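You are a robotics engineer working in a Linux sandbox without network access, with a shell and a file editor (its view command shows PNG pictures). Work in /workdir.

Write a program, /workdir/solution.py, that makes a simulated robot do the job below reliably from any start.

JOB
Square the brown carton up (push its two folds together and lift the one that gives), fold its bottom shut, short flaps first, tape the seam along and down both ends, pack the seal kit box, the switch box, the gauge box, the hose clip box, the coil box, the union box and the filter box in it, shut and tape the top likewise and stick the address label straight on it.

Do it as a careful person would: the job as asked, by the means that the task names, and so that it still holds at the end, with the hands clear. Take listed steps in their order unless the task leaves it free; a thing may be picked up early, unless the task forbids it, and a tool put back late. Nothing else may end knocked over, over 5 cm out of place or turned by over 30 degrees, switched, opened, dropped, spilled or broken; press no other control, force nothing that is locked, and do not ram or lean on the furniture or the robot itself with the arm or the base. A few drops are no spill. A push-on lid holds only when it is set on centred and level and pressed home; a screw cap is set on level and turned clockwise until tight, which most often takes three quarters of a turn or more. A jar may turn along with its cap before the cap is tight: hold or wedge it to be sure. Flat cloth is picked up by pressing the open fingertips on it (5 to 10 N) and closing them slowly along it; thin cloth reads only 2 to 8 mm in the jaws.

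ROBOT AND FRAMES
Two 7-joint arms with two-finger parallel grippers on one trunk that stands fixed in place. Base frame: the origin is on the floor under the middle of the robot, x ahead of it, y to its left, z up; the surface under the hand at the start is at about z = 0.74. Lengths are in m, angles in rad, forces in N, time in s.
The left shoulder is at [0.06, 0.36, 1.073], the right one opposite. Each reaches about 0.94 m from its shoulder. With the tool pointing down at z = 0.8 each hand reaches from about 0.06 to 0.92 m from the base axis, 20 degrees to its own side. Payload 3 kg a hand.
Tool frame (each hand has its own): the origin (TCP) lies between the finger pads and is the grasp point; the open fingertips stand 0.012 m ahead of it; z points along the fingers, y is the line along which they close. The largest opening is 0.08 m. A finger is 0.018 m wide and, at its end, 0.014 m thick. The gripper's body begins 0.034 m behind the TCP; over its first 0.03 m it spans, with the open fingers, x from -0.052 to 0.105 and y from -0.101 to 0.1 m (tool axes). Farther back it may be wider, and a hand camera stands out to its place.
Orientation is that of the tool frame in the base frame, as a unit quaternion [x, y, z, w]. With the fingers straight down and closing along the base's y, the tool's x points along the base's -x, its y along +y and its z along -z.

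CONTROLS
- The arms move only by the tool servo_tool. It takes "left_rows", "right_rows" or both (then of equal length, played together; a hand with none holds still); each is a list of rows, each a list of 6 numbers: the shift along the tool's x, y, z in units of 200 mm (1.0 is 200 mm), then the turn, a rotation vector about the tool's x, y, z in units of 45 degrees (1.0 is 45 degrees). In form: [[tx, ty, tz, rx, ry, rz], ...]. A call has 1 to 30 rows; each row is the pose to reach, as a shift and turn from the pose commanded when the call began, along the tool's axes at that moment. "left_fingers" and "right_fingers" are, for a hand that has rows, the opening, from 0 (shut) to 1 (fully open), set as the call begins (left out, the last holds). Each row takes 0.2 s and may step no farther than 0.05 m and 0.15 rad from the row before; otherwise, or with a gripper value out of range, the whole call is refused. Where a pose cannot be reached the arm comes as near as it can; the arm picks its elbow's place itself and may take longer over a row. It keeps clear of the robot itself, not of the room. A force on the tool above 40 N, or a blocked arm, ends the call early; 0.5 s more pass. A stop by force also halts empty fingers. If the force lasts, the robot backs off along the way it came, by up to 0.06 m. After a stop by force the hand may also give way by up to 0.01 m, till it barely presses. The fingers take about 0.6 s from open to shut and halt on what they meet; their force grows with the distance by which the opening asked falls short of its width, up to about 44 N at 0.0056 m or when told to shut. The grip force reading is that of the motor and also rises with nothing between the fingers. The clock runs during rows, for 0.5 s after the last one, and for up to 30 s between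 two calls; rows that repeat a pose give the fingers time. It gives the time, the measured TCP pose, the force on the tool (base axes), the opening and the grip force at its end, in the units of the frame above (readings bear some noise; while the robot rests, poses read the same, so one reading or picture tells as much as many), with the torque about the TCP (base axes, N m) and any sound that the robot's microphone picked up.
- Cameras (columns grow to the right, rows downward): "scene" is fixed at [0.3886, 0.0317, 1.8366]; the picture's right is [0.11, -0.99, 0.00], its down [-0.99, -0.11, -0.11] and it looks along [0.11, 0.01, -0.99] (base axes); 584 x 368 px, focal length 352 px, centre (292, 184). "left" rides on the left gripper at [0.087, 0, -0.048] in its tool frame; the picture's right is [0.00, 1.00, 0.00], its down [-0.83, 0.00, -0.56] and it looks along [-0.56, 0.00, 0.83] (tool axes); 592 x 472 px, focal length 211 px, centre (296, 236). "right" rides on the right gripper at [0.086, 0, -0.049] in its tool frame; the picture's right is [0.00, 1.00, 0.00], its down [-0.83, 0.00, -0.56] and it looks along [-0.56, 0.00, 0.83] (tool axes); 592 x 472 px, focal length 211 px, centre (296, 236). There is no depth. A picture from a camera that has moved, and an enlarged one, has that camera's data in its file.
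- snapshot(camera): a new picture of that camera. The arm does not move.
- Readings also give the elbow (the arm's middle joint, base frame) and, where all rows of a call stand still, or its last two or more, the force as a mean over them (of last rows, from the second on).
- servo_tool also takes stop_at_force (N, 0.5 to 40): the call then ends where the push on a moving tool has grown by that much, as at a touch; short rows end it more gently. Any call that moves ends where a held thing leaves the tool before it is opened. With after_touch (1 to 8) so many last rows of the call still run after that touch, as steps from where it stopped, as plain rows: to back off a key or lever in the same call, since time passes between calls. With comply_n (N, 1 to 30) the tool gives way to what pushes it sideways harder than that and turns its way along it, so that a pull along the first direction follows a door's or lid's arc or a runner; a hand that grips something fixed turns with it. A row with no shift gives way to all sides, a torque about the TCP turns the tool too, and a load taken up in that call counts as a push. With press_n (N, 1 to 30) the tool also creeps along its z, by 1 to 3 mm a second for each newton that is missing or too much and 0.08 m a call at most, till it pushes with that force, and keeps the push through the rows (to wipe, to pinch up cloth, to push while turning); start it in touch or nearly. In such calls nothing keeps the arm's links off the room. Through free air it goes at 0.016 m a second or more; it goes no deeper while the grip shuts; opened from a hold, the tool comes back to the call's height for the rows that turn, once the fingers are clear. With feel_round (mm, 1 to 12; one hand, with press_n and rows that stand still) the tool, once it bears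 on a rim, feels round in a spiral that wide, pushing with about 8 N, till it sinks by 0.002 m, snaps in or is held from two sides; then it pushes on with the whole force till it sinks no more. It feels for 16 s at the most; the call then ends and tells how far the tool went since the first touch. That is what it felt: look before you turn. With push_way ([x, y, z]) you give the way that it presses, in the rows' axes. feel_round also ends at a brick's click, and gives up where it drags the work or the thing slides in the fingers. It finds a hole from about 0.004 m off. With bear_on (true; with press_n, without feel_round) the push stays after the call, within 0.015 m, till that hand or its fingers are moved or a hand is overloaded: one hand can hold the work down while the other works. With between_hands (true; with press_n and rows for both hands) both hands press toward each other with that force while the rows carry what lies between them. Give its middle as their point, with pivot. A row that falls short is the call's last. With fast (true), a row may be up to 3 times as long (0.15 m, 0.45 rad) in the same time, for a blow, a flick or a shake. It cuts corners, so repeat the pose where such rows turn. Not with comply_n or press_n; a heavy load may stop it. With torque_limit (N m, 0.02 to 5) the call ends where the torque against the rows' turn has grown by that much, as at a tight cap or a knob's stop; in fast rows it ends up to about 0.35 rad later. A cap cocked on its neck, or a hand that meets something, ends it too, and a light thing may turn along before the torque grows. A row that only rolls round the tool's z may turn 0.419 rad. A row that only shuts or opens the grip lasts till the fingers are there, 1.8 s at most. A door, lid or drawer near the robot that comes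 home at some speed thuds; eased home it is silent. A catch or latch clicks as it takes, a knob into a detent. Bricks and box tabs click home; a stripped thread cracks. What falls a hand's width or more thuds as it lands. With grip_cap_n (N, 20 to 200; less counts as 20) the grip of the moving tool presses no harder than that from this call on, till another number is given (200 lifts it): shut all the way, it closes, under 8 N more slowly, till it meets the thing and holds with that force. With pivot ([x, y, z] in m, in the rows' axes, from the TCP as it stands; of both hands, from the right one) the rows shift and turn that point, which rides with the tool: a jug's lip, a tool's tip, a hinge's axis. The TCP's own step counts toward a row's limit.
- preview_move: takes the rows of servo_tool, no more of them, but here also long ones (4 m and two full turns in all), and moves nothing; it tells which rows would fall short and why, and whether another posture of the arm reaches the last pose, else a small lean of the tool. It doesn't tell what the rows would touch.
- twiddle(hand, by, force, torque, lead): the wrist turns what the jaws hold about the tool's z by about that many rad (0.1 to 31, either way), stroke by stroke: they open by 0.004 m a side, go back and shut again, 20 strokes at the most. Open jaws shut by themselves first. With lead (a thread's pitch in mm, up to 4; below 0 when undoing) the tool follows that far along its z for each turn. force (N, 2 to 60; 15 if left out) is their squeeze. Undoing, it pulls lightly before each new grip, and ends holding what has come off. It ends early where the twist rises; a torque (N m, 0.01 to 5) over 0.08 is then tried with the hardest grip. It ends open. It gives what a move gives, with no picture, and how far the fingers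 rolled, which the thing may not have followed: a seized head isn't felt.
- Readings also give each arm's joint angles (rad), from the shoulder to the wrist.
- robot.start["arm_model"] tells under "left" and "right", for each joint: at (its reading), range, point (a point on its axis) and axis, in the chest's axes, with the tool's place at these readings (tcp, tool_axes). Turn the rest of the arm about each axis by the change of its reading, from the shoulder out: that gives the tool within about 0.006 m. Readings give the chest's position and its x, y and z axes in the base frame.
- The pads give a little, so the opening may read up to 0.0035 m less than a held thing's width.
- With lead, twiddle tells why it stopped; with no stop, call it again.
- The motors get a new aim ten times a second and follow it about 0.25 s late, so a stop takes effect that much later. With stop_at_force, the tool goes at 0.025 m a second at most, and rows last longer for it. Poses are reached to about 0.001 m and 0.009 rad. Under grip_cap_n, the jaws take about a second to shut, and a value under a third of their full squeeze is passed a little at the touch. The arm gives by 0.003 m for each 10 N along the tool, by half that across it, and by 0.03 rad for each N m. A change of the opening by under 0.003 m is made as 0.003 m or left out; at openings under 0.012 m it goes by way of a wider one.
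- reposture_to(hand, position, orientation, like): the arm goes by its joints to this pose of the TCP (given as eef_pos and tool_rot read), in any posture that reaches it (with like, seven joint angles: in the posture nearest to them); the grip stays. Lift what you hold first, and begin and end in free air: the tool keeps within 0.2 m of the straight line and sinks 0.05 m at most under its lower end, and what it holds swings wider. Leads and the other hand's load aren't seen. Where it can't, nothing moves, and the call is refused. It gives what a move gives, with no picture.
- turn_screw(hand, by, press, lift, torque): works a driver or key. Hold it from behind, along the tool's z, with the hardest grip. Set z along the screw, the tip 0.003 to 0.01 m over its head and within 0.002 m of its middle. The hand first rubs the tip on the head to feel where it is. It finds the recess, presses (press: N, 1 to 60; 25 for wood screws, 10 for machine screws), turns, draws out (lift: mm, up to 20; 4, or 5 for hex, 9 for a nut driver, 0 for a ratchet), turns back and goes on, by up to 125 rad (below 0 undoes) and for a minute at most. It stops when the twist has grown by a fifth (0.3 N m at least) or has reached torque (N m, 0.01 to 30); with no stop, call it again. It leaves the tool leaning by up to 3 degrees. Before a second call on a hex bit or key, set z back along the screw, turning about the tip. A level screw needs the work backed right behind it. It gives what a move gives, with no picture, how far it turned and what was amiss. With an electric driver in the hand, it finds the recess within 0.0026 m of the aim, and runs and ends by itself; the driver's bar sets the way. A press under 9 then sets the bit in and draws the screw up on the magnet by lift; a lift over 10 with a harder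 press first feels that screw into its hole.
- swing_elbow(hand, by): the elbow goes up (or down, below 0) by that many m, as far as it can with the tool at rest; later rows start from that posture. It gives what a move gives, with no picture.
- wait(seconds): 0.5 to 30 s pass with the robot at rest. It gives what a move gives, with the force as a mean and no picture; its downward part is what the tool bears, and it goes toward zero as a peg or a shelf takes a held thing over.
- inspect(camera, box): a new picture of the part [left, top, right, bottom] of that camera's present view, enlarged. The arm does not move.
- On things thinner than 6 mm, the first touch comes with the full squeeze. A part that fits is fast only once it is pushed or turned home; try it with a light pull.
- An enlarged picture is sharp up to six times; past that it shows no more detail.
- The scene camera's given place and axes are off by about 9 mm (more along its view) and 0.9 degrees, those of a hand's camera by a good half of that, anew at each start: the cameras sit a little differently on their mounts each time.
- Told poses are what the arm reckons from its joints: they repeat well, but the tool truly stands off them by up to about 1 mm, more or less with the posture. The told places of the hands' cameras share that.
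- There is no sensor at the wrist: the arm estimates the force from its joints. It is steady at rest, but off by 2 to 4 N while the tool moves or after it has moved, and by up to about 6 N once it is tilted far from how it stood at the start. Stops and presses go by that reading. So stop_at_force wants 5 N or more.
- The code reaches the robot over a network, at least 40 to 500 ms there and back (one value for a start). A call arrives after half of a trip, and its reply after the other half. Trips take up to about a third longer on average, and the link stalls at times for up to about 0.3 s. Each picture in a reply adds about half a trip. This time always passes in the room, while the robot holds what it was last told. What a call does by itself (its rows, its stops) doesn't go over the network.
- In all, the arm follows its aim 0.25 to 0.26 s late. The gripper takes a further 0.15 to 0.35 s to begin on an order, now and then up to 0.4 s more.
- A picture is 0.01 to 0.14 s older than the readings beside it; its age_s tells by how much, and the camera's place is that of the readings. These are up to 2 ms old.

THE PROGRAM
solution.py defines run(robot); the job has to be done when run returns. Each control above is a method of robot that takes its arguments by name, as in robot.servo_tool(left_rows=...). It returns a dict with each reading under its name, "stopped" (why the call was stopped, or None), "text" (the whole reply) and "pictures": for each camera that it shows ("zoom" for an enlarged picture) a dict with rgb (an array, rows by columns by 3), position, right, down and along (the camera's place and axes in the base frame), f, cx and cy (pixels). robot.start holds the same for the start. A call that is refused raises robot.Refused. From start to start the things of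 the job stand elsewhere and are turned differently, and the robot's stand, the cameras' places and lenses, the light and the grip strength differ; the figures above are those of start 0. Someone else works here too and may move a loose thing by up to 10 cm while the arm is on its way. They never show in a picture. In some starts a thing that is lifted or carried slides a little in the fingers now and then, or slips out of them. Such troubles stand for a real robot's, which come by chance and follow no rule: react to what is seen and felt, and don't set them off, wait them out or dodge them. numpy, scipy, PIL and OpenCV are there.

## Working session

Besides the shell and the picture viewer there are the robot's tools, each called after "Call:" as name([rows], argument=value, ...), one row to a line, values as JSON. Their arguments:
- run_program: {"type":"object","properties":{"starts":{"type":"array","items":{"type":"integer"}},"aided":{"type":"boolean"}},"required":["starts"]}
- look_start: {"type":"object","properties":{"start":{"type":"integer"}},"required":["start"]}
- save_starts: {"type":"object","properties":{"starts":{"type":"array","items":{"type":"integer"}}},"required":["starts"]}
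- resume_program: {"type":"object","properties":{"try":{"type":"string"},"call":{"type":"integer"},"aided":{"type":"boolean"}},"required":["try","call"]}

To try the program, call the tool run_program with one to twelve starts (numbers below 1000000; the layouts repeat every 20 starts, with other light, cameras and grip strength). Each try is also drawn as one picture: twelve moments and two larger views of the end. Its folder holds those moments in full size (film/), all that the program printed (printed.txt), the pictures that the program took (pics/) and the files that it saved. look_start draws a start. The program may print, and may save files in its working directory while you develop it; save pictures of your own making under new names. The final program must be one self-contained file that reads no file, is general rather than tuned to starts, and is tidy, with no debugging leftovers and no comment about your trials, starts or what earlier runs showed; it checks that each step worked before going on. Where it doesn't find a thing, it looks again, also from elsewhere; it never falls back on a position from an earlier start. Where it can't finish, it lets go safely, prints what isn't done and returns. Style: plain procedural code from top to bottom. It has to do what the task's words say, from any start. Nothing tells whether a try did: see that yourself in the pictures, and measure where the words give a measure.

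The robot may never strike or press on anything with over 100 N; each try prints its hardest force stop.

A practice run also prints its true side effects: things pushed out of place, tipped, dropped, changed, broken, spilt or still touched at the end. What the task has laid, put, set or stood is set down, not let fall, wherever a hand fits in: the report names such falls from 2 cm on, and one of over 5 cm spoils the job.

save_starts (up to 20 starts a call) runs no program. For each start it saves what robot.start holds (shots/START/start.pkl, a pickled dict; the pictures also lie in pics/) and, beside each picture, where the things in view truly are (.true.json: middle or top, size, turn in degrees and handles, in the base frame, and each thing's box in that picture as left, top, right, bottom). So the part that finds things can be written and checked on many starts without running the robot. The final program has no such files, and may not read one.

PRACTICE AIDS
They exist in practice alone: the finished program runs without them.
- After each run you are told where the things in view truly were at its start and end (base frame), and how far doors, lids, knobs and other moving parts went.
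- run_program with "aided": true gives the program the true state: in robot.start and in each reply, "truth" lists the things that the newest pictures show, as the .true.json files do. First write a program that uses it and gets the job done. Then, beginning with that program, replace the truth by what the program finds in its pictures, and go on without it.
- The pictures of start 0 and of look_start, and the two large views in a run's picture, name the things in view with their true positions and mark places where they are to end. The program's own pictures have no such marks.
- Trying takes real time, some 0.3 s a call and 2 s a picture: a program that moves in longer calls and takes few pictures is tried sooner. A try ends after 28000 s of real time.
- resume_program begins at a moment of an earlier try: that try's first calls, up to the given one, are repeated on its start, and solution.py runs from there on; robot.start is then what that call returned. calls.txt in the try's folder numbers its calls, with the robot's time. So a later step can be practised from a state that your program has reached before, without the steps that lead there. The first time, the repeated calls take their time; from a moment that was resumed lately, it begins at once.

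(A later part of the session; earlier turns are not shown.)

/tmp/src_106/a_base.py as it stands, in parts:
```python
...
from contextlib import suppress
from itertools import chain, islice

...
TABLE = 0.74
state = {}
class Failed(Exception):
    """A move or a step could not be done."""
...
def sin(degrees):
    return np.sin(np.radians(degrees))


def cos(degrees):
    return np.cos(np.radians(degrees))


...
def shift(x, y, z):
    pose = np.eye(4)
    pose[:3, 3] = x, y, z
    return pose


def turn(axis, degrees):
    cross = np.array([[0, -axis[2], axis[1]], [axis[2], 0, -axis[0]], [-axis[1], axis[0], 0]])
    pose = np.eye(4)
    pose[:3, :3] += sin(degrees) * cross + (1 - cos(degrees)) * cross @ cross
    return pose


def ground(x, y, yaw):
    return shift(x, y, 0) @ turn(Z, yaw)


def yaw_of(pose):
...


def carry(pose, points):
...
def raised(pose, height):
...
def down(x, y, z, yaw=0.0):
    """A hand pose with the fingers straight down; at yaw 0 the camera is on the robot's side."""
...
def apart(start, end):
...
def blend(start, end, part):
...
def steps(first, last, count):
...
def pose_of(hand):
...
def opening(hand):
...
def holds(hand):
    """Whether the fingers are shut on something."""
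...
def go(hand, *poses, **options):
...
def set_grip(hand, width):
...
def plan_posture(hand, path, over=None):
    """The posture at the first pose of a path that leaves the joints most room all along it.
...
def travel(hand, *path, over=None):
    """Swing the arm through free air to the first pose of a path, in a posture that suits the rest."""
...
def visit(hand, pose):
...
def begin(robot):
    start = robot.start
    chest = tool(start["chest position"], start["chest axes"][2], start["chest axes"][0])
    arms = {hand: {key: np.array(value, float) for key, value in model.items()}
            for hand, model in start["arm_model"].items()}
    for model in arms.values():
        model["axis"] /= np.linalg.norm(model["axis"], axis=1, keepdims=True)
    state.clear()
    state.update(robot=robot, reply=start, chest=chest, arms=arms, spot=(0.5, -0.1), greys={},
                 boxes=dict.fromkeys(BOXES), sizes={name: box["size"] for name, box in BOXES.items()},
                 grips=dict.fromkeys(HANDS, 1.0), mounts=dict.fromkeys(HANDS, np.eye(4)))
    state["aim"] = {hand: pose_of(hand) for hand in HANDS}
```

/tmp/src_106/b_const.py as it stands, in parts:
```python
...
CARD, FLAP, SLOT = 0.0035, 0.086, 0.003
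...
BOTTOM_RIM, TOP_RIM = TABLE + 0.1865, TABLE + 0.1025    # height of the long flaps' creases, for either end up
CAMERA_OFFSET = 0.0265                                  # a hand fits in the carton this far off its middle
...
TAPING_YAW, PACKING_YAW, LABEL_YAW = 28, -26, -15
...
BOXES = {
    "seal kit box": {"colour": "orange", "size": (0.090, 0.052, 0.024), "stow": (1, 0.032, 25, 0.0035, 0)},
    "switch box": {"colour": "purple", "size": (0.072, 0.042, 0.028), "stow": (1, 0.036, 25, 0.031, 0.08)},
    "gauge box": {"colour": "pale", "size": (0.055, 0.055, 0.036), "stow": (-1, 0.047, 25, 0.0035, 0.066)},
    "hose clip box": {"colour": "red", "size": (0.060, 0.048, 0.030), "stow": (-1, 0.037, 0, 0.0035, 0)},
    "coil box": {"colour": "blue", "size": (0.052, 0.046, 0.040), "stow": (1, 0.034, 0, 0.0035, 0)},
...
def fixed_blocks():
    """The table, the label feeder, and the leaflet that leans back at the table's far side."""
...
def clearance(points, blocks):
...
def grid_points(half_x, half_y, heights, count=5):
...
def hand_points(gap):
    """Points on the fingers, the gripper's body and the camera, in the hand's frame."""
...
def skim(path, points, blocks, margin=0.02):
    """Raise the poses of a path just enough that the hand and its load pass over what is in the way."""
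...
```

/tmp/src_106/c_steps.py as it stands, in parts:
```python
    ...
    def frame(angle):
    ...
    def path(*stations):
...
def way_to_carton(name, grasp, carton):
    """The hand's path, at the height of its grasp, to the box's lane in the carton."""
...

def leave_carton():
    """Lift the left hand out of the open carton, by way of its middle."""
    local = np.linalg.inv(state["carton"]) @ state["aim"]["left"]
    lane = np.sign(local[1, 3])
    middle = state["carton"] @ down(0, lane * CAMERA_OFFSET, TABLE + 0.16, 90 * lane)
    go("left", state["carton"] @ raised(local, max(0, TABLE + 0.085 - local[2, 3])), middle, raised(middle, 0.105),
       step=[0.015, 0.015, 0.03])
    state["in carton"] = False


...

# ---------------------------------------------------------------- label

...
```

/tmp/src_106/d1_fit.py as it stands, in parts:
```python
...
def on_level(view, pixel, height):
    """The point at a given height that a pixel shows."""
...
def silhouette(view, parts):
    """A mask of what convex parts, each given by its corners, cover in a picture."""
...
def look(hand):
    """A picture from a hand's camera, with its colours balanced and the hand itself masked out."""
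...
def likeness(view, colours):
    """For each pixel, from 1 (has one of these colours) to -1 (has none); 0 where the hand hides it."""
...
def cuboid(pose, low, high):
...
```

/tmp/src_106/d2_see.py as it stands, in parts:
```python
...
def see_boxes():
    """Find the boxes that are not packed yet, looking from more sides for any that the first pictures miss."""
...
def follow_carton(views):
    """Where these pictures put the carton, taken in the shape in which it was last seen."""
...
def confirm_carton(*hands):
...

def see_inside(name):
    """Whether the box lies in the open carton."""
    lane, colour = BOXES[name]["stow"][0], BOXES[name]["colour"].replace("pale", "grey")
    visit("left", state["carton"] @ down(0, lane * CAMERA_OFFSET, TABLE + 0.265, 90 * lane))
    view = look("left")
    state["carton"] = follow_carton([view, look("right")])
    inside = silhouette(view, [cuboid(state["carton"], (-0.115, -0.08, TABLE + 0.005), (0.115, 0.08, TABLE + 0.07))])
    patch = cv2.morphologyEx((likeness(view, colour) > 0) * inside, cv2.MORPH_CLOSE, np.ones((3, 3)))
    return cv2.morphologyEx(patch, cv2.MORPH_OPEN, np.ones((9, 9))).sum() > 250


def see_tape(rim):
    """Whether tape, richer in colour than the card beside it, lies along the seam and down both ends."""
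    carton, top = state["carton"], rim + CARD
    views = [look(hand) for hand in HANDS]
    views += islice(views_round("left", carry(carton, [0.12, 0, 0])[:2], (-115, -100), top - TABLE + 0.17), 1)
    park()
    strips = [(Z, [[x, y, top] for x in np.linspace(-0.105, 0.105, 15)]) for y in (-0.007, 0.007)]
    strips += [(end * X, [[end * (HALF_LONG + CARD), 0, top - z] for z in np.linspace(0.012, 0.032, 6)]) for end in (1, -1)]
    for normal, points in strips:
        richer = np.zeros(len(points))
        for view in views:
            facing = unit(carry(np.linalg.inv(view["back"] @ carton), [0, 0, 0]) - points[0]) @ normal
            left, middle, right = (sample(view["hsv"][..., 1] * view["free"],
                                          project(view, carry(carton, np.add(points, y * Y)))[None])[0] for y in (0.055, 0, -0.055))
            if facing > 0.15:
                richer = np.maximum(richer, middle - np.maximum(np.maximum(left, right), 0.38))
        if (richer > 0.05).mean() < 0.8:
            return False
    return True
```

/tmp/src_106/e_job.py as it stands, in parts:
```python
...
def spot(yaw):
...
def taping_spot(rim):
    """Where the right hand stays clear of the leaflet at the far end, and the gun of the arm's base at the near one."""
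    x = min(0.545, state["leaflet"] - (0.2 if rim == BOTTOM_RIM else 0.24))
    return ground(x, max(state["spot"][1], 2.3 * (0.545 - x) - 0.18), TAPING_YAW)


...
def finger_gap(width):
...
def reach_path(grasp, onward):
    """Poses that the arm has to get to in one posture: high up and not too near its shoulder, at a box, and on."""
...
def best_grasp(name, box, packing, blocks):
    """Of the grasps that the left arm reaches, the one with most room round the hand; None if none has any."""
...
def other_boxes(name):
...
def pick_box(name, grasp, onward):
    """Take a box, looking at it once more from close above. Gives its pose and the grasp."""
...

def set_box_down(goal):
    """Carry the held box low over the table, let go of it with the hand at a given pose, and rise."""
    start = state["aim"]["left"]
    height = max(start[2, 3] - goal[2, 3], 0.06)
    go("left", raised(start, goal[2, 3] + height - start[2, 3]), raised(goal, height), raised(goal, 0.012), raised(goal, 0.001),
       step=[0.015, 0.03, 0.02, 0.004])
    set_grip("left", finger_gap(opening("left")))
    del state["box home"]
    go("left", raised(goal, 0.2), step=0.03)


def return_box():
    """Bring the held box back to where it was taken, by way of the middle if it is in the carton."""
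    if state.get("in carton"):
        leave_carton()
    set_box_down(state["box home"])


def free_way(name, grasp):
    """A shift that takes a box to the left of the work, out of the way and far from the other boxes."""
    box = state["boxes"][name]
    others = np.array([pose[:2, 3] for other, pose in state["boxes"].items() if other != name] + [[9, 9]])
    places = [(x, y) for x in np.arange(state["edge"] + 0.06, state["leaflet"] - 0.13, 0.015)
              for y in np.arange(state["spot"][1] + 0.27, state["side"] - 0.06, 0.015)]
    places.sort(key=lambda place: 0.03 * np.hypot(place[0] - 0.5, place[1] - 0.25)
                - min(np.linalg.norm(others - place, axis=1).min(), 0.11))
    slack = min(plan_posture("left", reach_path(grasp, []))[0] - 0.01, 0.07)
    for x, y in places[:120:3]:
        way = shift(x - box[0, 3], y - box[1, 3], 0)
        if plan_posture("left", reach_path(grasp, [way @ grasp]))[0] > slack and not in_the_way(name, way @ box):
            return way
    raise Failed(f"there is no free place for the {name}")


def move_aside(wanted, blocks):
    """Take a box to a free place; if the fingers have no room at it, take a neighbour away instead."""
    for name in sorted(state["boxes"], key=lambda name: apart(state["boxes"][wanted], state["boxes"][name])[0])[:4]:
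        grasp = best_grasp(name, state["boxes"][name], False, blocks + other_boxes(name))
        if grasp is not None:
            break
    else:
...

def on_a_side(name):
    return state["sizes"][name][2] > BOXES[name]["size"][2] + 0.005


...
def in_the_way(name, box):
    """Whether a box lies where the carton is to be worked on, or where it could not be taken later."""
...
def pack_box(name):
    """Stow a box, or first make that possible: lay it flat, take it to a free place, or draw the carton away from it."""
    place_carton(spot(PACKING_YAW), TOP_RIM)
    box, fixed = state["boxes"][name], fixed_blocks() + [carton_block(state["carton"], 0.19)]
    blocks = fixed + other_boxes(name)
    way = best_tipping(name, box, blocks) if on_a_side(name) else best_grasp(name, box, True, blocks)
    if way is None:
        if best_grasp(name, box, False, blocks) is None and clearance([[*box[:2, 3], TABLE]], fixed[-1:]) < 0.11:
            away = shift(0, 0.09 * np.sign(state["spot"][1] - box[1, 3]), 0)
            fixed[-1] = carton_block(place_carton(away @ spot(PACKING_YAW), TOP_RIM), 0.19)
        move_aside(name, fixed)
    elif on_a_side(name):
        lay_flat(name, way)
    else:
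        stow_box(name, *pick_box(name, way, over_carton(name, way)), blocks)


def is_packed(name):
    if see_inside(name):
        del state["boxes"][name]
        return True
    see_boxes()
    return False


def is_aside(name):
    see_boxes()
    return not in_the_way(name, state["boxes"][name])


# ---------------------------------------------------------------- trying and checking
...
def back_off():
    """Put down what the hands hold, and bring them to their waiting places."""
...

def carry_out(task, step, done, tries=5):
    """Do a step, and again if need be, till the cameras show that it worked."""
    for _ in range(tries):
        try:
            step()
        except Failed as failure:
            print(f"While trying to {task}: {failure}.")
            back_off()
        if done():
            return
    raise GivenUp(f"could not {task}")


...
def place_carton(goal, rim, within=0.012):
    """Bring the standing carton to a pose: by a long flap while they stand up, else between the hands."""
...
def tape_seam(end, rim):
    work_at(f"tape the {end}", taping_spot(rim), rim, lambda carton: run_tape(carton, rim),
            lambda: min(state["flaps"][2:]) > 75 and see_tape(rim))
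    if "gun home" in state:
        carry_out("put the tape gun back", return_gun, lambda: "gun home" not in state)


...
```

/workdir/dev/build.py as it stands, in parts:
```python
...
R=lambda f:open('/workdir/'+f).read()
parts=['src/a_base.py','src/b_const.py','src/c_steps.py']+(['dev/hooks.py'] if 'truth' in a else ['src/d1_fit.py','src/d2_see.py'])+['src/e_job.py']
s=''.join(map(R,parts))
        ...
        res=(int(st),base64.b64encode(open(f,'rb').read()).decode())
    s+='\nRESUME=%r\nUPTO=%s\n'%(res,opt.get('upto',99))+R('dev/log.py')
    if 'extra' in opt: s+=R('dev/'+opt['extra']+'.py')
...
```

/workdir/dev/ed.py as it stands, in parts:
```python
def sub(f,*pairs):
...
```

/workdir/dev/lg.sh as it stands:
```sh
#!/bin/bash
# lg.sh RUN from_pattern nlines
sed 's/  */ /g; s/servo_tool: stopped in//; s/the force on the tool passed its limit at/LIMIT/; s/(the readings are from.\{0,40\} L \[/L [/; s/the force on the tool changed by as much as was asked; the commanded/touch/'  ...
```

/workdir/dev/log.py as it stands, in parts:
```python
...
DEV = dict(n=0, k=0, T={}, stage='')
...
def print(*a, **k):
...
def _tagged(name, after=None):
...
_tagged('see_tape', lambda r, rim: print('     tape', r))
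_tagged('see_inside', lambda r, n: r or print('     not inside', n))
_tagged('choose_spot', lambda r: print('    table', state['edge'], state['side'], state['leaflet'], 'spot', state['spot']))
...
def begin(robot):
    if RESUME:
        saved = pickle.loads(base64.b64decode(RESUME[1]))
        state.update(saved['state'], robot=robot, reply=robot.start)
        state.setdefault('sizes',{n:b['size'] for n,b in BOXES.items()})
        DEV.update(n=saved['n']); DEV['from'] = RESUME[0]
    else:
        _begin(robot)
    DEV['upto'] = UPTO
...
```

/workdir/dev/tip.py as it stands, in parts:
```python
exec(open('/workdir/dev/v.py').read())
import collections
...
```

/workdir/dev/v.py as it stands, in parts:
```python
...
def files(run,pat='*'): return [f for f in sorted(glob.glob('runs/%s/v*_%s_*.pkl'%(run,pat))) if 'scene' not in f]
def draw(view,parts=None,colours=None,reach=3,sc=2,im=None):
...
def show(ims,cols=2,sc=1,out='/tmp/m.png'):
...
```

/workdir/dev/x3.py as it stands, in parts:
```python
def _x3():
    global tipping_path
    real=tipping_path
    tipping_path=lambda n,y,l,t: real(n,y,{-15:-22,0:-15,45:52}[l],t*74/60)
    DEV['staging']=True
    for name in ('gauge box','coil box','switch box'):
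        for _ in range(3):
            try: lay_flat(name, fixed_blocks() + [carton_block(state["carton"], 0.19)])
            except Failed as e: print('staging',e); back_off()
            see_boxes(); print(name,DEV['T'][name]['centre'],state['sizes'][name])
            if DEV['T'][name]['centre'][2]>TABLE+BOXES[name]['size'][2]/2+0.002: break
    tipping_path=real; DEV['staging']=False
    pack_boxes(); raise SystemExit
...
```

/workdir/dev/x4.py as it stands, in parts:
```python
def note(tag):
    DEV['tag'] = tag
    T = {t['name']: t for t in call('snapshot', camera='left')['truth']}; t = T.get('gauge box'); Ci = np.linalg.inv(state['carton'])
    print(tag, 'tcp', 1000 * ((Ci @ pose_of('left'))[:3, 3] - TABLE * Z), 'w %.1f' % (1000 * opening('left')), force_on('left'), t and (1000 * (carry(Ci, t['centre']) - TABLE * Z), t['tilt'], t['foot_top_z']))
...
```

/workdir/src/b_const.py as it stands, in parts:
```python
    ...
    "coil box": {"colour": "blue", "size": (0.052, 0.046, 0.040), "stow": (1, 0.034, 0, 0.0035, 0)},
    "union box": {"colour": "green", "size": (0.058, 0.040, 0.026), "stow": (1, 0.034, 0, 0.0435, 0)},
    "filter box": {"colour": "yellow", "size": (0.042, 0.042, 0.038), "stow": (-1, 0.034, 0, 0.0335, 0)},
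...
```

```bash
cd /workdir; python3 - <<'E'
exec(open('dev/ed.py').read())
import re
s=open('src/c_steps.py').read()
a=s.index('def leave_carton'); b=s.index('# ---------------------------------------------------------------- label')
s=s[:a]+'''def in_lane(lane, x, height, lean=0, outward=0.0):
    """The left hand in the open carton: its fingers close along the seam and its camera is over the other lane."""
    place = shift(x, lane * (CAMERA_OFFSET + outward), TABLE + height)
    return state["carton"] @ place @ turn(Y, lean) @ down(0, 0, 0, 90 * lane)


def leave_carton():
    """Lift the left hand out of the open carton, by way of its middle."""
    pose = state["aim"]["left"]
    lane = np.sign((np.linalg.inv(state["carton"]) @ pose)[1, 3])
    go("left", raised(pose, max(0, TABLE + 0.085 - pose[2, 3])), in_lane(lane, 0, 0.16), in_lane(lane, 0, 0.265),
       step=[0.015, 0.015, 0.03])
    state["in carton"] = False


def carry_box(name, box, path, blocks):
    """Lift the held box and take it along a path that starts at its grasp, just high enough to pass over the rest."""
    length, width, _ = state["sizes"][name]
    load = carry(np.linalg.inv(path[0]) @ box, grid_points(length / 2, width / 2, [TABLE], 3))
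    lifted = skim(path, np.vstack([load, hand_points(opening("left"))]), blocks)
    go("left", raised(path[0], 0.02), *lifted, step=[0.012] + [0.04] * len(lifted))


def push_to_end(lane, end, height, spread):
    """Bring the shut fingers down beside a box in the carton and spread them, to push it toward one end."""
    go("left", in_lane(lane, -0.012 * end, height + 0.05), step=0.02)
    set_grip("left", 0)
    if go("left", in_lane(lane, -0.012 * end, height), step=0.005, touch=10):
        raise Failed("the fingers came down on something in the carton")
    go("left", in_lane(lane, 0.006 * end, height), step=0.004)
    for gap in steps(0, spread, 4):
        go("left", grip=gap)
    go("left", in_lane(lane, 0, height + 0.026), step=0.01)


def stow_box(name, box, grasp, blocks):
    """Carry the held box into the carton, set it down in its lane and push it to the end if it goes there.

    Where an earlier box has gone astray in the carton, this one is set on whatever it meets below the rim.
    """
    (_, width, height), (lane, _, lean, support, push) = BOXES[name]["size"], BOXES[name]["stow"]
    x, outward, lowest = (-0.031, 0.004, 0.035) if lean else (0, 0, 0.033)
    support = CARD if state["strays"] else support
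    low = max(lowest, support + height * cos(lean) + width / 2 * sin(lean) + 0.002)
    carry_box(name, box, [grasp] + way_to_carton(name, grasp, state["carton"]), blocks)
    confirm_carton("right")
    state["in carton"] = True
    go("left", in_lane(lane, 0, 0.16), in_lane(lane, x, 0.11, lean), step=[0.03, 0.012])
    go("left", in_lane(lane, x, low + 0.015, lean, outward), in_lane(lane, x, low, lean, outward), step=0.005, touch=12)
    level = pose_of("left")[2, 3] - TABLE
    if not holds("left") or level > (0.096 if state["strays"] else low + 0.012):
        raise Failed(f"the {name} does not go down into its place")
    set_grip("left", width + 0.012)
    del state["box home"]
    go("left", in_lane(lane, x + 0.02 * sin(lean), level + 0.025, lean), step=0.01)
    if push:
        push_to_end(lane, -1, 0.034, push)
    state["settled"] = name
    leave_carton()


'''+s[b:]
open('src/c_steps.py','w').write(s)

s=open('src/e_job.py').read()
a=s.index('def set_box_down'); b=s.index('def on_a_side')
s=s[:a]+'''def set_box_down(goal):
    """Lower the held box till it touches the table, with the hand at about a given pose; let go of it and rise."""
    go("left", raised(goal, 0.045), step=0.02)
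    go("left", raised(goal, -0.012), step=0.005, touch=10)
    if pose_of("left")[2, 3] > goal[2, 3] + 0.02:
        raise Failed("something is in the way under the box")
    set_grip("left", finger_gap(opening("left")))
    del state["box home"]
    go("left", raised(goal, 0.2), step=0.03)


def return_box():
    """Bring the held box to its place on the table, by way of the middle if it is in the carton."""
    if state.get("in carton"):
        leave_carton()
    start, goal = state["aim"]["left"], state["box home"]
    height = max(start[2, 3], goal[2, 3] + 0.06)
    go("left", raised(start, height - start[2, 3]), raised(goal, height - goal[2, 3]), step=[0.015, 0.03])
    set_box_down(goal)


def free_way(name, box, grasp):
    """A move that takes a box to the left of the work, out of the way and far from the other boxes."""
    others = np.array([pose[:2, 3] for other, pose in state["boxes"].items() if other != name] + [[9, 9]])
    places = [(x, y) for x in np.arange(state["edge"] + 0.06, state["leaflet"] - 0.13, 0.015)
              for y in np.arange(state["spot"][1] + 0.27, state["side"] - 0.06, 0.015)]
    places.sort(key=lambda place: 0.03 * np.hypot(place[0] - 0.5, place[1] - 0.25)
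                - min(np.linalg.norm(others - place, axis=1).min(), 0.11))
    slack = min(plan_posture("left", reach_path(grasp, []))[0] - 0.01, 0.07)
    length, width, _ = state["sizes"][name]
    points = np.vstack([carry(grasp, hand_points(0.08)), carry(box, grid_points(length / 2, width / 2, [TABLE + 0.01]))])
    for place, yaw in product(places[:120:3], (0, 60, -60)):
        way = ground(*place, yaw) @ shift(*-box[:3, 3])
        if (clearance(carry(way, points), other_boxes(name) + fixed_blocks()[1:]) > 0.008
                and plan_posture("left", reach_path(grasp, [way @ grasp]))[0] > slack and not in_the_way(name, way @ box)):
            return way
    raise Failed(f"there is no free place for the {name}")


def move_aside(wanted, blocks):
    """Take a box to a free place; if the fingers have no room at it, take a neighbour away instead."""
    for name in sorted(state["boxes"], key=lambda name: apart(state["boxes"][wanted], state["boxes"][name])[0])[:4]:
        grasp = best_grasp(name, state["boxes"][name], False, blocks + other_boxes(name))
        if grasp is not None:
            break
    else:
        raise Failed(f"no room to grasp the {wanted}")
    way = free_way(name, state["boxes"][name], grasp)
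    box, grasp = pick_box(name, grasp, [way @ grasp])
    carry_box(name, box, [blend(grasp, way @ grasp, part) for part in np.linspace(0, 1, 13)], blocks + other_boxes(name))
    set_box_down(way @ grasp)
    state["boxes"][name] = way @ box


def clear_stray(name):
    """Push a box that has gone astray in the carton to the nearer end, or take it out again if it is in the middle."""
    x, y, z = locate_inside(name)
    lane, height = np.copysign(1, y), max(z - TABLE + 0.01, 0.034)
    if abs(x) > 0.075 and height < 0.09:
        state["settled"] = name
        return
    grasp = in_lane(lane, np.clip(x, -0.014, 0.014), 0.034)
    home = None if abs(x) > 0.028 else free_way(name, ground(*grasp[:2, 3], yaw_of(grasp)), grasp) @ grasp
    travel("left", in_lane(lane, 0, 0.265), grasp, *[] if home is None else [home])
    state["in carton"] = True
    go("left", in_lane(lane, 0, height + 0.06), step=0.02, grip=0.08 if home is not None else 0)
    if home is None:
        push_to_end(lane, np.sign(x), height, 0.08)
        state["settled"] = name
        leave_carton()
        return
    if go("left", raised(grasp, height - 0.034), step=0.005, touch=10):
        raise Failed(f"the fingers came down on something at the {name}")
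    set_grip("left", 0)
    if not holds("left"):
        raise Failed(f"the fingers did not close on the {name}")
    state["box home"] = home
    return_box()


'''+s[b:]
open('src/e_job.py','w').write(s)
sub('src/e_job.py',
('''    return ground(x, max(state["spot"][1], 2.3 * (0.545 - x) - 0.18), TAPING_YAW)''','''    return ground(x, max(state["spot"][1], -0.16, 2.3 * (0.545 - x) - 0.18), TAPING_YAW)'''),
('''Where the right hand stays clear of the leaflet at the far end, and the gun of the arm's base at the near one."""''','''Where the right hand stays clear of the leaflet, its arm of the left hand, and the gun of the arm's base."""'''),
('min(state["flaps"][2:]) > 75 and see_tape(rim)','min(state["flaps"][2:]) > 60 and see_tape(rim)'),
('''    place_carton(spot(PACKING_YAW), TOP_RIM)
    box, fixed''','''    state["settled"] = None
    place_carton(spot(PACKING_YAW), TOP_RIM)
    box, fixed'''),
('''def is_packed(name):
    if see_inside(name):
        del state["boxes"][name]
        return True
    see_boxes()
    return False
''','''def is_packed(name):
    """Whether the box lies in the carton. If it got there astray, it is first cleared out of the later ones' way."""
    for tries_left in (3, 2, 1, 0):
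        if not see_inside(name):
            state["strays"].discard(name)
            see_boxes()
            return False
        if state["settled"] == name or not tries_left:
            del state["boxes"][name]
            return True
        state["strays"].add(name)
        attempt(f"clear the {name} out of the way", lambda: clear_stray(name))
'''),
('''def carry_out(task, step, done, tries=5):
    """Do a step, and again if need be, till the cameras show that it worked."""
    for _ in range(tries):
        try:
            step()
        except Failed as failure:
            print(f"While trying to {task}: {failure}.")
            back_off()
        if done():''','''def attempt(task, step):
    try:
        step()
    except Failed as failure:
        print(f"While trying to {task}: {failure}.")
        back_off()


def carry_out(task, step, done, tries=5):
    """Do a step, and again if need be, till the cameras show that it worked."""
    for _ in range(tries):
        attempt(task, step)
        if done():'''))
sub('src/a_base.py',('from itertools import chain, islice','from itertools import chain, islice, product'),
('spot=(0.5, -0.1), greys={},','spot=(0.5, -0.1), greys={}, strays=set(),'))
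s=open('src/d2_see.py').read()
a=s.index('def see_inside'); b=s.index('def see_tape')
s=s[:a]+'''def view_inside(lane):
    visit("left", in_lane(lane, 0, 0.265))
    return look("left")


def patch_inside(name, view):
    """A mask of where a picture shows the box's colour in the open carton."""
    inside = silhouette(view, [cuboid(state["carton"], (-0.115, -0.08, TABLE + 0.005), (0.115, 0.08, TABLE + 0.07))])
    patch = (likeness(view, BOXES[name]["colour"].replace("pale", "grey")) > 0) * inside
    return cv2.morphologyEx(cv2.morphologyEx(patch, cv2.MORPH_CLOSE, np.ones((3, 3))), cv2.MORPH_OPEN, np.ones((9, 9)))


def see_inside(name):
    """Whether the box lies in the open carton."""
    view = view_inside(BOXES[name]["stow"][0])
    state["carton"] = follow_carton([view, look("right")])
    return patch_inside(name, view).sum() > 250


def middle_of(views, patches):
    """The point where the lines of sight to the middles of two patches meet."""
    if not all(patch.any() for patch in patches):
        raise Failed("a box is hidden from one side")
    pixels = [np.argwhere(patch).mean(axis=0)[::-1] for patch in patches]
    pairs = [[on_level(view, pixel, height) for view, pixel in zip(views, pixels)]
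             for height in TABLE + np.arange(0.01, 0.13, 0.002)]
    return np.mean(min(pairs, key=lambda pair: np.linalg.norm(pair[0] - pair[1])), axis=0)


def locate_inside(name):
    """The middle of a box in the open carton, in the carton's frame."""
    lane = BOXES[name]["stow"][0]
    views = [view_inside(lane), view_inside(-lane)]
    return carry(np.linalg.inv(state["carton"]), middle_of(views, [patch_inside(name, view) for view in views]))


'''+s[b:]
open('src/d2_see.py','w').write(s)
sub('dev/log.py',("        state.setdefault('sizes',","        state.setdefault('strays',set())\n        state.setdefault('sizes',"),
("_tagged('see_inside',","_tagged('locate_inside', lambda r, n: print('     stray at', r, 'truly', n in DEV['T'] and (carry(np.linalg.inv(state['carton']), DEV['T'][n]['centre']), DEV['T'][n]['tilt'])))\n_tagged('see_inside',"))
E
cat > /tmp/t.py <<'E'
exec(open('/workdir/dev/v.py').read())
for run in ('106_start27','106_start20','106_start31','105_start23'):
    S=pickle.load(open(f'runs/{run}/state8.pkl' if os.path.exists(f'runs/{run}/state8.pkl') else f'runs/{run}/state7.pkl','rb'))['state']; state.update(S)
    F=[f for f in files(run,'seeinside') if 'left' in f]
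    V=[load(f) for f in F]
    lane=lambda v:np.sign((np.linalg.inv(state['carton'])@v['d']['hands']['left'])[1,3])
    out=[]
    for a,b in zip(V,V[1:]):
        if lane(a)==lane(b): continue
        for n in BOXES:
            if n in a['T'] and n in b['T'] and np.allclose(a['T'][n]['centre'],b['T'][n]['centre'],atol=0.002):
                c=carry(np.linalg.inv(state['carton']),a['T'][n]['centre'])
                if abs(c[0])<0.12 and abs(c[1])<0.085:
                    try: out.append((n[:3],*np.round(1000*(middle_of([a,b],[patch_inside(n,v) for v in (a,b)])-a['T'][n]['centre'])).astype(int).tolist()))
                    except Failed: out.append((n[:3],'hid'))
    print(run,out)
E
python3 /tmp/t.py
```

```text
106_start27 []
106_start20 [('sea', 10, -12, -9), ('swi', -4, 6, -9), ('sea', 8, -12, -10), ('swi', -5, 5, -8), ('gau', -4, 0, 3), ('hos', 0, -2, -2), ('sea', 5, -13, -9), ('swi', -5, 6, -9), ('gau', -3, -1, 6), ('hos', 'hid'), ('coi', 'hid'), ('uni', 1, -3, 3)]
106_start31 [('sea', 0, -15, -9), ('swi', -5, 7, -7), ('sea', 0, -13, -10), ('swi', -6, 7, -10), ('gau', -1, 1, 9), ('hos', -4, -4, -8), ('sea', 11, -30, 19), ('swi', -5, 8, -9), ('gau', -1, 1, 8), ('hos', 'hid'), ('coi', 'hid'), ('uni', 10, 13, -37)]
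105_start23 [('sea', 8, -23, -9), ('swi', -8, 4, -7), ('sea', 33, -57, 94), ('swi', -7, 4, -8), ('gau', -4, -1, 7), ('hos', -1, -2, 0), ('sea', 15, -36, -9), ('swi', -7, 5, -7), ('gau', -4, -1, 9), ('hos', -8, 58, 109), ('coi', 'hid'), ('uni', -2, 0, -3)]
```

```bash
cd /workdir; cat > /tmp/t2.py <<'E'
exec(open('/workdir/dev/v.py').read())
run='106_start31'
state.update(pickle.load(open(f'runs/{run}/state8.pkl','rb'))['state'])
V=[load(f) for f in files(run,'seeinside') if 'left' in f]
ims=[]
for v,n in ((V[-2],'union box'),(V[-1],'union box'),(V[2],'gauge box'),(V[-3],'gauge box'),(V[1],'switch box'),(V[2],'switch box')):
    im=draw(v,sc=1); p=patch_inside(n,v); im[cv2.morphologyEx(p,cv2.MORPH_GRADIENT,np.ones((3,3)))>0]=(0,0,255); ims.append(im[:300,100:500])
show(ims,3,1)
E
python3 /tmp/t2.py
```

```text
(no output)
```

View /tmp/m.png

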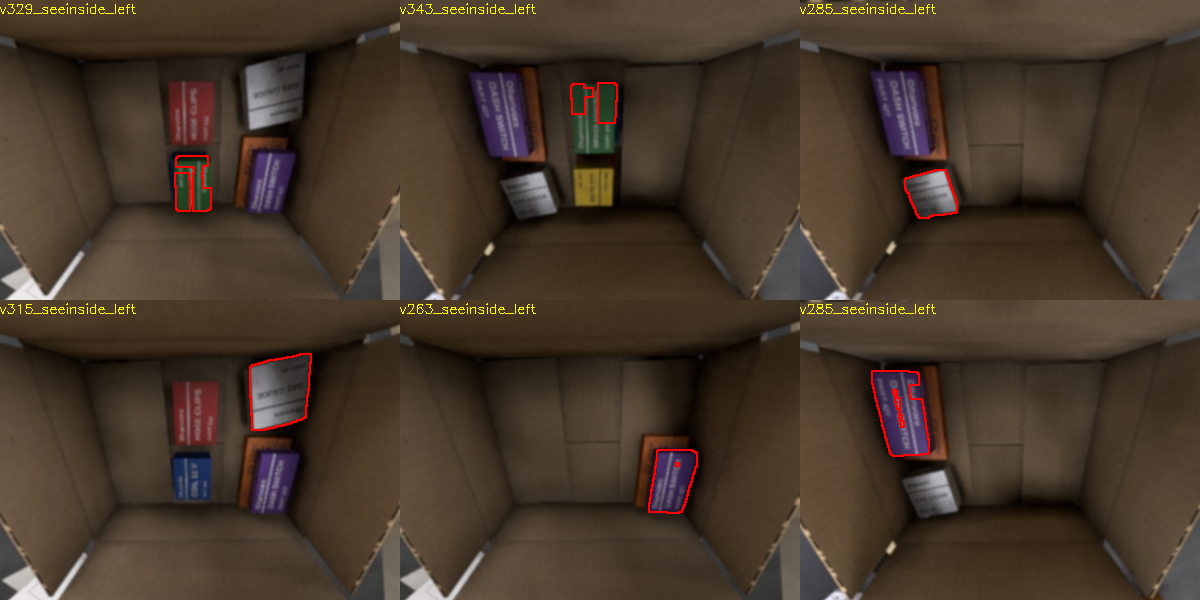

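```bash
cd /workdir; python3 - <<'E'
exec(open('dev/ed.py').read())
sub('src/d2_see.py',('''    patch = (likeness(view, BOXES[name]["colour"].replace("pale", "grey")) > 0) * inside
    return cv2.morphologyEx(cv2.morphologyEx(patch, cv2.MORPH_CLOSE, np.ones((3, 3))), cv2.MORPH_OPEN, np.ones((9, 9)))
''','''    colour = BOXES[name]["colour"].replace("pale", "grey")
    lettering = np.ones((3, 3) if colour == "grey" else (7, 7))
    patch = cv2.morphologyEx((likeness(view, colour) > 0) * inside, cv2.MORPH_CLOSE, lettering)
    return cv2.morphologyEx(patch, cv2.MORPH_OPEN, np.ones((9, 9)))
'''))
sub('src/c_steps.py',('''    go("left", in_lane(lane, -0.012 * end, height + 0.05), step=0.02)
    set_grip("left", 0)
    if go("left", in_lane(lane, -0.012 * end, height), step=0.005, touch=10):
        raise Failed("the fingers came down on something in the carton")
    go("left", in_lane(lane, 0.006 * end, height), step=0.004)
''','''    go("left", in_lane(lane, -0.012 * end, height + 0.05), step=0.02)
    set_grip("left", 0)
    if go("left", in_lane(lane, -0.012 * end, height, 0, 0.003), step=0.005, touch=10):
        raise Failed("the fingers came down on something in the carton")
    go("left", in_lane(lane, 0.006 * end, height, 0, 0.003), step=0.004)
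'''))
E
cat > /tmp/t3.py <<'E'
exec(open('/workdir/dev/v.py').read())
lo,hi={},{}
for r in sorted(glob.glob('runs/10[56]_start*')):
    run=r[5:]
    if not os.path.exists(r+'/state8.pkl'): continue
    state.update(pickle.load(open(r+'/state8.pkl','rb'))['state'])
    V=[load(f) for f in files(run,'seeinside') if 'left' in f]
    for v in V:
        ins=[n for n in BOXES if n in v['T'] and (np.abs(carry(np.linalg.inv(state['carton']),v['T'][n]['centre'])[:2])<(0.12,0.085)).all()]
        last=max([list(BOXES).index(n) for n in ins],default=-1)
        for i,n in enumerate(BOXES):
            a=int(patch_inside(n,v).sum())
            if i==last: lo.setdefault(n,[]).append(a)
            elif i>last: hi.setdefault(n,[]).append(a)
for n in BOXES: print(n,'inside min',sorted(lo[n])[:3],'absent max',sorted(hi.get(n,[0]))[-3:])
E
python3 /tmp/t3.py; python3 /tmp/t.py | sed "s/('sea'[^)]*), //g"
```

```text
seal kit box inside min [2868, 2957, 2995] absent max [0]
switch box inside min [1926, 1936, 1962] absent max [0, 0, 0]
gauge box inside min [1606, 1608, 1668] absent max [0, 0, 0]
hose clip box inside min [1768, 1782, 1799] absent max [274, 299, 507]
coil box inside min [1479, 1495, 1502] absent max [0, 0, 0]
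union box inside min [1676, 1713, 1764] absent max [0, 0, 0]
filter box inside min [1258, 1291, 1347] absent max [0, 0, 0]
106_start27 []
106_start20 [('swi', -4, 6, -9), ('swi', -5, 5, -8), ('gau', -4, 0, 3), ('hos', 0, -2, -2), ('swi', -5, 6, -9), ('gau', -3, -1, 6), ('hos', 'hid'), ('coi', 'hid'), ('uni', 2, 0, -5)]
106_start31 [('swi', -5, 7, -9), ('swi', -5, 8, -12), ('gau', -1, 1, 9), ('hos', 0, 0, 0), ('swi', -4, 8, -9), ('gau', -1, 1, 8), ('hos', -16, 31, 109), ('coi', 'hid'), ('uni', 2, 2, -5)]
105_start23 [('swi', -8, 4, -7), ('swi', -8, 5, -10), ('gau', -4, -1, 7), ('hos', -6, 15, -8), ('swi', -6, 5, -7), ('gau', -4, -1, 9), ('hos', -7, 58, 109), ('coi', 'hid'), ('uni', 0, 0, -5)]
```

```bash
cd /workdir; sed -i 's/patch_inside(name, view).sum() > 250/patch_inside(name, view).sum() > 750/' src/d2_see.py; cat > dev/x5.py <<'E'

DROPS = {'seal kit box': (0.0, 0.25, 15), 'gauge box': (0.0, 0.25, 20), 'hose clip box': (0.05, 0.25, 0), 'union box': (0.01, 0.25, 30)}
_stow = stow_box
def stow_box(name, box, grasp, blocks):
    if name not in DROPS: return _stow(name, box, grasp, blocks)
    x, h, yaw = DROPS.pop(name); lane = BOXES[name]['stow'][0]
    carry_box(name, box, [grasp] + way_to_carton(name, grasp, state["carton"]), blocks)
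    go('left', in_lane(lane, x, h) @ turn(Z, yaw)); set_grip('left', 0.08); set_grip('left', 0)
    print('DROPPED', name)
    raise Failed('test drop')
E
python3 dev/build.py from=106_start20:7 upto=7 extra=x5
```

```text
resume 106_start20 call 188
```

Call:
resume_program(try="106_start20", call=188, aided=true)

```text
start 20: the program ran to its end; ended at 923 s after 254 calls; force stops 0; side effects: pk hose clip was dropped, not set down; pk union was dropped, not set down; hose clip box was let fall 20 cm into its place; union box was let fall 17 cm into its place; picture: runs/108_start20/film.png
truly, at the start (base frame, m): brown carton middle [0.652, -0.065, 0.742], turned -94.0 degrees; seal kit box middle [0.443, 0.169, 0.752], turned -18.0 degrees; brown carton inside top [0.607, -0.062, 0.828], turned -94.0 degrees; switch box middle [0.538, 0.248, 0.754], turned -83.0 degrees; gauge box middle [0.777, 0.175, 0.758], turned -63.0 degrees; hose clip box middle [0.668, 0.28, 0.755], turned 91.0 degrees; coil box middle [0.683, 0.135, 0.76], turned -132.0 degrees; union box middle [0.581, 0.135, 0.753], turned 176.0 degrees; filter box middle [0.459, 0.08, 0.759], turned -101.0 degrees; address label middle [0.816, -0.339, 0.815], turned -92.0 degrees; brown carton back bottom flap middle [0.547, -0.228, 0.752], turned to 0.0 degrees (shut 90.0, open 0.0); brown carton back wall middle [0.64, -0.234, 0.752], turned to 178.0 degrees (shut 90.0, open 0.0); brown carton front bottom flap middle [0.558, -0.058, 0.742], turned to 0.0 degrees (shut 90.0, open 0.0); brown carton left bottom flap middle [0.565, -0.023, 0.749], turned to 0.0 degrees (shut 90.0, open 0.0); brown carton left wall middle [0.654, -0.03, 0.749], turned to 2.0 degrees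 (shut 90.0, open 0.0); brown carton back top flap middle [0.734, -0.241, 0.752], turned to 0.0 degrees (shut 90.0, open 0.0)
truly, at the end (base frame, m): brown carton middle [0.538, -0.101, 0.792], turned -27.0 degrees; seal kit box middle [0.436, -0.11, 0.759], turned -117.0 degrees; switch box middle [0.434, -0.102, 0.785], turned 61.0 degrees; gauge box middle [0.403, -0.19, 0.765], turned 162.0 degrees; hose clip box middle [0.559, -0.251, 0.762], turned 62.0 degrees; coil box middle [0.513, -0.151, 0.763], turned -117.0 degrees; union box middle [0.516, -0.152, 0.796], turned 63.0 degrees; filter box middle [0.484, -0.211, 0.763], turned 153.0 degrees; address label middle [0.816, -0.339, 0.815], turned -92.0 degrees; brown carton back top flap middle [0.462, -0.258, 0.886], turned to -0.2 degrees (shut 90.0, open 0.0); brown carton front top flap middle [0.538, -0.101, 0.886], turned to 0.1 degrees (shut 90.0, open 0.0); brown carton right top flap middle [0.609, -0.234, 0.882], turned to 0.0 degrees (shut 90.0, open 0.0); brown carton left top flap middle [0.391, -0.125, 0.882], turned to 0.0 degrees (shut 90.0, open 0.0); brown carton back wall middle [0.462, -0.258, 0.793], turned to 91.0 degrees (shut 90.0, open 0.0); brown carton right wall middle [0.608, -0.234, 0.792], turned to 89.0 degrees (shut 90.0, open 0.0); brown carton left wall middle [0.391, -0.125, 0.792], turned to 89.0 degrees (shut 90.0, open 0.0)
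truly, parts that move: brown carton back bottom flap turns from 90 (shut) to 0 (open) degrees: 0 at the start, 0 to 90.3 on the way, 89.9 at the end; brown carton back wall turns from 90 (shut) to 0 (open) degrees: 178 at the start, 45 to 178 on the way, 91 at the end; brown carton front bottom flap turns from 90 (shut) to 0 (open) degrees: 0 at the start, -0.2 to 90.3 on the way, 89.9 at the end; brown carton left bottom flap turns from 90 (shut) to 0 (open) degrees: 0 at the start, 0 to 145 on the way, 89.7 at the end; brown carton left wall turns from 90 (shut) to 0 (open) degrees: 2 at the start, 2 to 135 on the way, 89 at the end; brown carton back top flap turns from 90 (shut) to 0 (open) degrees: 0 at the start, -0.2 to 1.2 on the way, -0.2 at the end; brown carton front top flap turns from 90 (shut) to 0 (open) degrees: 0 at the start, -0.3 to 1.3 on the way, 0.1 at the end; brown carton left top flap turns from 90 (shut) to 0 (open) degrees: 0 at the start, 0 to 0 on the way, 0 at the end
While trying to pack the seal kit box: test drop.
While trying to pack the gauge box: stopped in row 7 (left hand): the held thing left the tool; the commanded pose is now the measured one.
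While trying to pack the hose clip box: test drop.
While trying to pack the union box: test drop.
== end: call 442 t=923
```

```bash
cd /workdir; dev/lg.sh 108_start20 'stage 7' 60 170;  python3 dev/pv.py /tmp/a.png 4 0.55 $(ls runs/108_start20/v*_{locateinside,seeinside}_left.pkl | sort | tail -16)
```

```text
== stage 7 packing the boxes: call 188 t=432
 seal kit box [ 0.444 0.169 162.295] err [ 1.4 -0.5] 0.3
DROPPED seal kit box
 stray at [0. 0.03 0.75] truly (array([0.001, 0.031, 0.758]), 3)
 call 216 t=493  row 12 (left hand): touch L [0.4228, 0.2544, 0.7698] [-0.2, -0.8, 4.5] R [0.4094, -0.4501, 1.1601] [-0.8, 1.3, -0.9]
 not inside seal kit box
 seal kit box [ 0.423 0.253 59.342] err [ 0.4 -0.9] 0.3
 switch box [ 0.539 0.247 96.87 ] err [ 1. -1.3] -0.1
 gauge box [ 0.777 0.174 26.822] err [ 0.2 -0.7] -0.2
 call 274 t=605  row 12 (left hand): touch L [0.4981, 0.2544, 0.7719] [-0.7, -1.6, 2.2] R [0.4095, -0.45, 1.16] [-0.6, 0.7, -0.4]
 not inside gauge box
 gauge box [ 0.501 0.254 26.746] err [ 0.8 -0.6] -0.3
 call 290 t=634  row 7 (left hand): the held thing left the tool; the commanded pose is now the measured o L [0.4832, 0.1493, 0.842] [-1.0, -1.4, 0.1] R [0.4092, -0.4502,
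 not inside gauge box
 gauge box [ 0.477 0.198 22.445] err [ 0.9 -0.2] -0.6
 hose clip box [ 0.668 0.28 91.052] err [ 0.4 -0.5] 0.1
DROPPED hose clip box
 stray at [ 0.055 -0.039 0.754] truly (array([ 0.05 , -0.036, 0.762]), 0)
 coil box [ 0.701 0.191 46.85 ] err [ 0.7 -0.9] -0.1
 union box [ 0.582 0.134 -4.513] err [ 0.8 -0.8] -0.5
DROPPED union box
 stray at [0.015 0.033 0.794] truly (array([0.013, 0.032, 0.796]), 0)
 not inside union box
 union box [ 0.503 0.26 53.558] err [ 0.9 -1.3] -0.4
 call 422 t=889  row 11 (left hand): touch L [0.5135, -0.1573, 0.8126] [-2.1, -1.9, 0.7] R [0.4095, -0.4502, 1.1602] [1.3, 0.4, 0.8]
 filter box [ 0.459 0.079 78.95 ] err [ 0.4 -1.1] -0.1
== end: call 442 t=923
(1040, 1304, 3)
```

View /tmp/a.png

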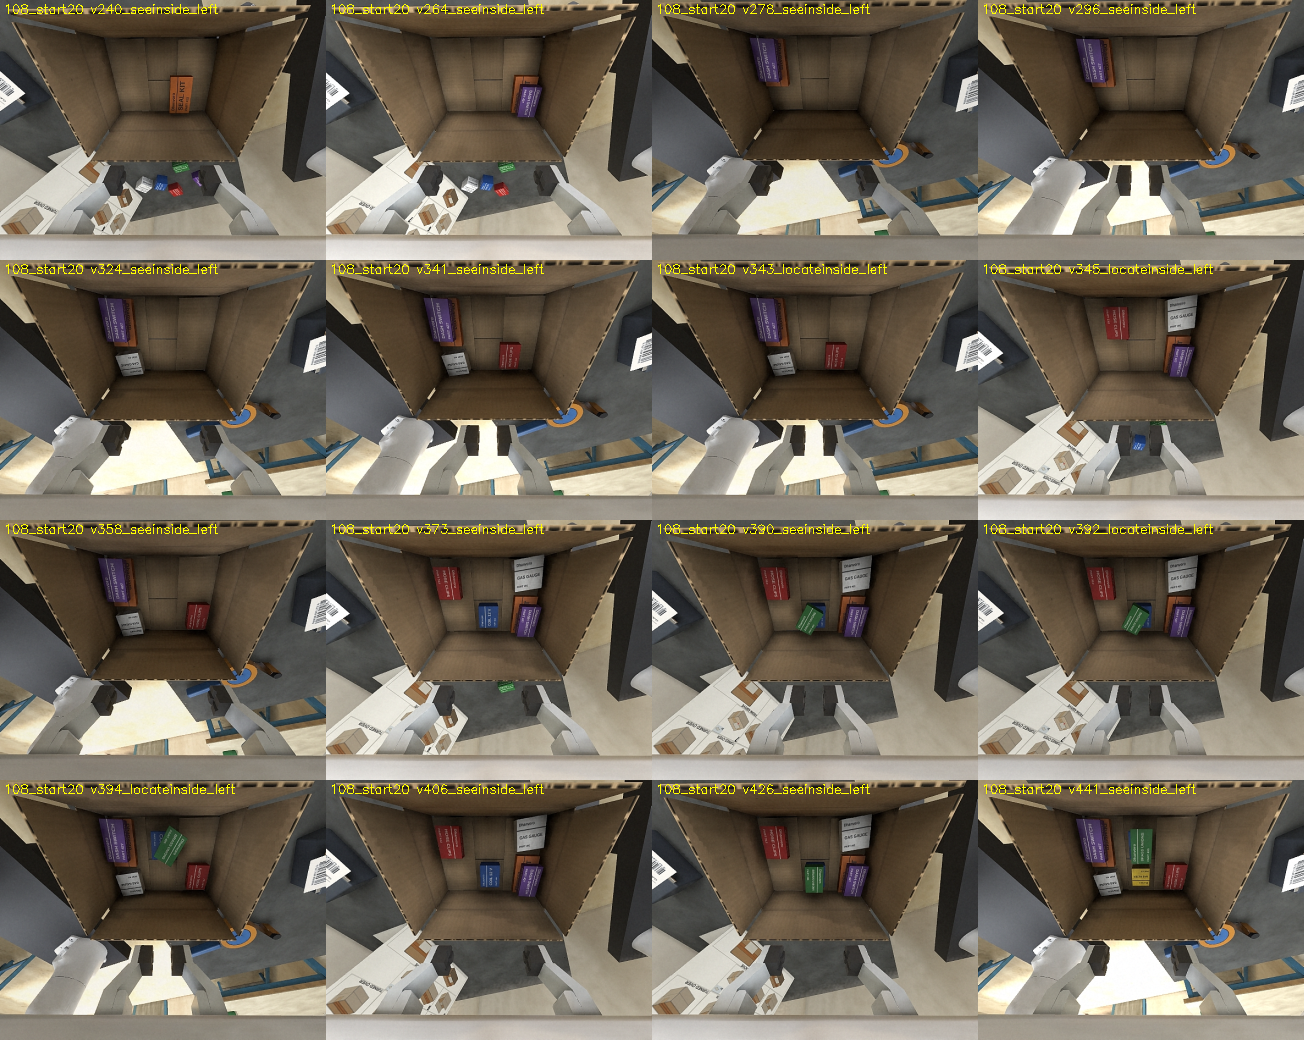

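```bash
cd /workdir; grep -c "held thing left" runs/0[789]*/log.txt runs/10*/log.txt 2>/dev/null | grep -v ":0" | wc -l; grep -h "held thing left" runs/0[789]*/log.txt runs/10*/log.txt | grep " call " | sed 's/.*L \[/[/; s/\].*//' | tr '\n' ' '; echo; grep -l "nowhere" runs/*/log.txt; grep -h "^Stopped" runs/09*/log.txt runs/10*/log.txt | cut -c1-90
```

```text
15
[0.736, 0.1395, 0.8357 [0.364, 0.1039, 0.9183 [0.4361, 0.1331, 0.8778 [0.5016, 0.0537, 0.8882 [0.6239, 0.0241, 0.9255 [0.4824, -0.221, 0.9417 [0.5228, 0.1991, 0.8266 [0.5208, 0.0964, 0.9828 [0.5776, 0.2292, 0.8283 [0.5843, 0.0471, 0.9314 [0.6453, 0.0026, 0.923 [0.5776, 0.0806, 0.8505 [0.4992, 0.2726, 0.7898 [0.4355, 0.0353, 0.9205 [0.5389, 0.1718, 0.8403 [0.6395, 0.0817, 0.8547 [0.6914, -0.0274, 0.9763 [0.5982, 0.2043, 0.8407 [0.5652, 0.0658, 0.9887 [0.4832, 0.1493, 0.842 
runs/082_start2/log.txt
runs/082_start3/log.txt
runs/090_start8/log.txt
runs/098_start12/log.txt
runs/098_start19/log.txt
runs/103_start18/log.txt
Stopped: could not stick the label on. Not done: sticking the label on.
Stopped: stopped (left hand): the force on the tool passed its limit at 40 N (the readings
Stopped: could not move the seal kit box aside. Not done: making room, squaring the carton
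Stopped: could not tape the bottom. Not done: taping the bottom, turning the carton over, 
Stopped: could not stick the label on. Not done: sticking the label on.
Stopped: could not stick the label on. Not done: sticking the label on.
Stopped: could not pack the gauge box. Not done: packing the boxes, folding the top shut, 
Stopped: could not stick the label on. Not done: sticking the label on.
Stopped: 'sizes'. Not done: packing the boxes, folding the top shut, taping the top, stick
Stopped: the hose clip box is nowhere to be seen. Not done: x, folding the top shut, tapin
Stopped: could not pack the filter box. Not done: packing the boxes, folding the top shut,
Stopped: could not pack the hose clip box. Not done: packing the boxes, folding the top sh
```

```bash
cd /workdir; python3 dev/build.py; python3 -m pyflakes solution.py 2>/dev/null | head
```

```text
(no output)
```

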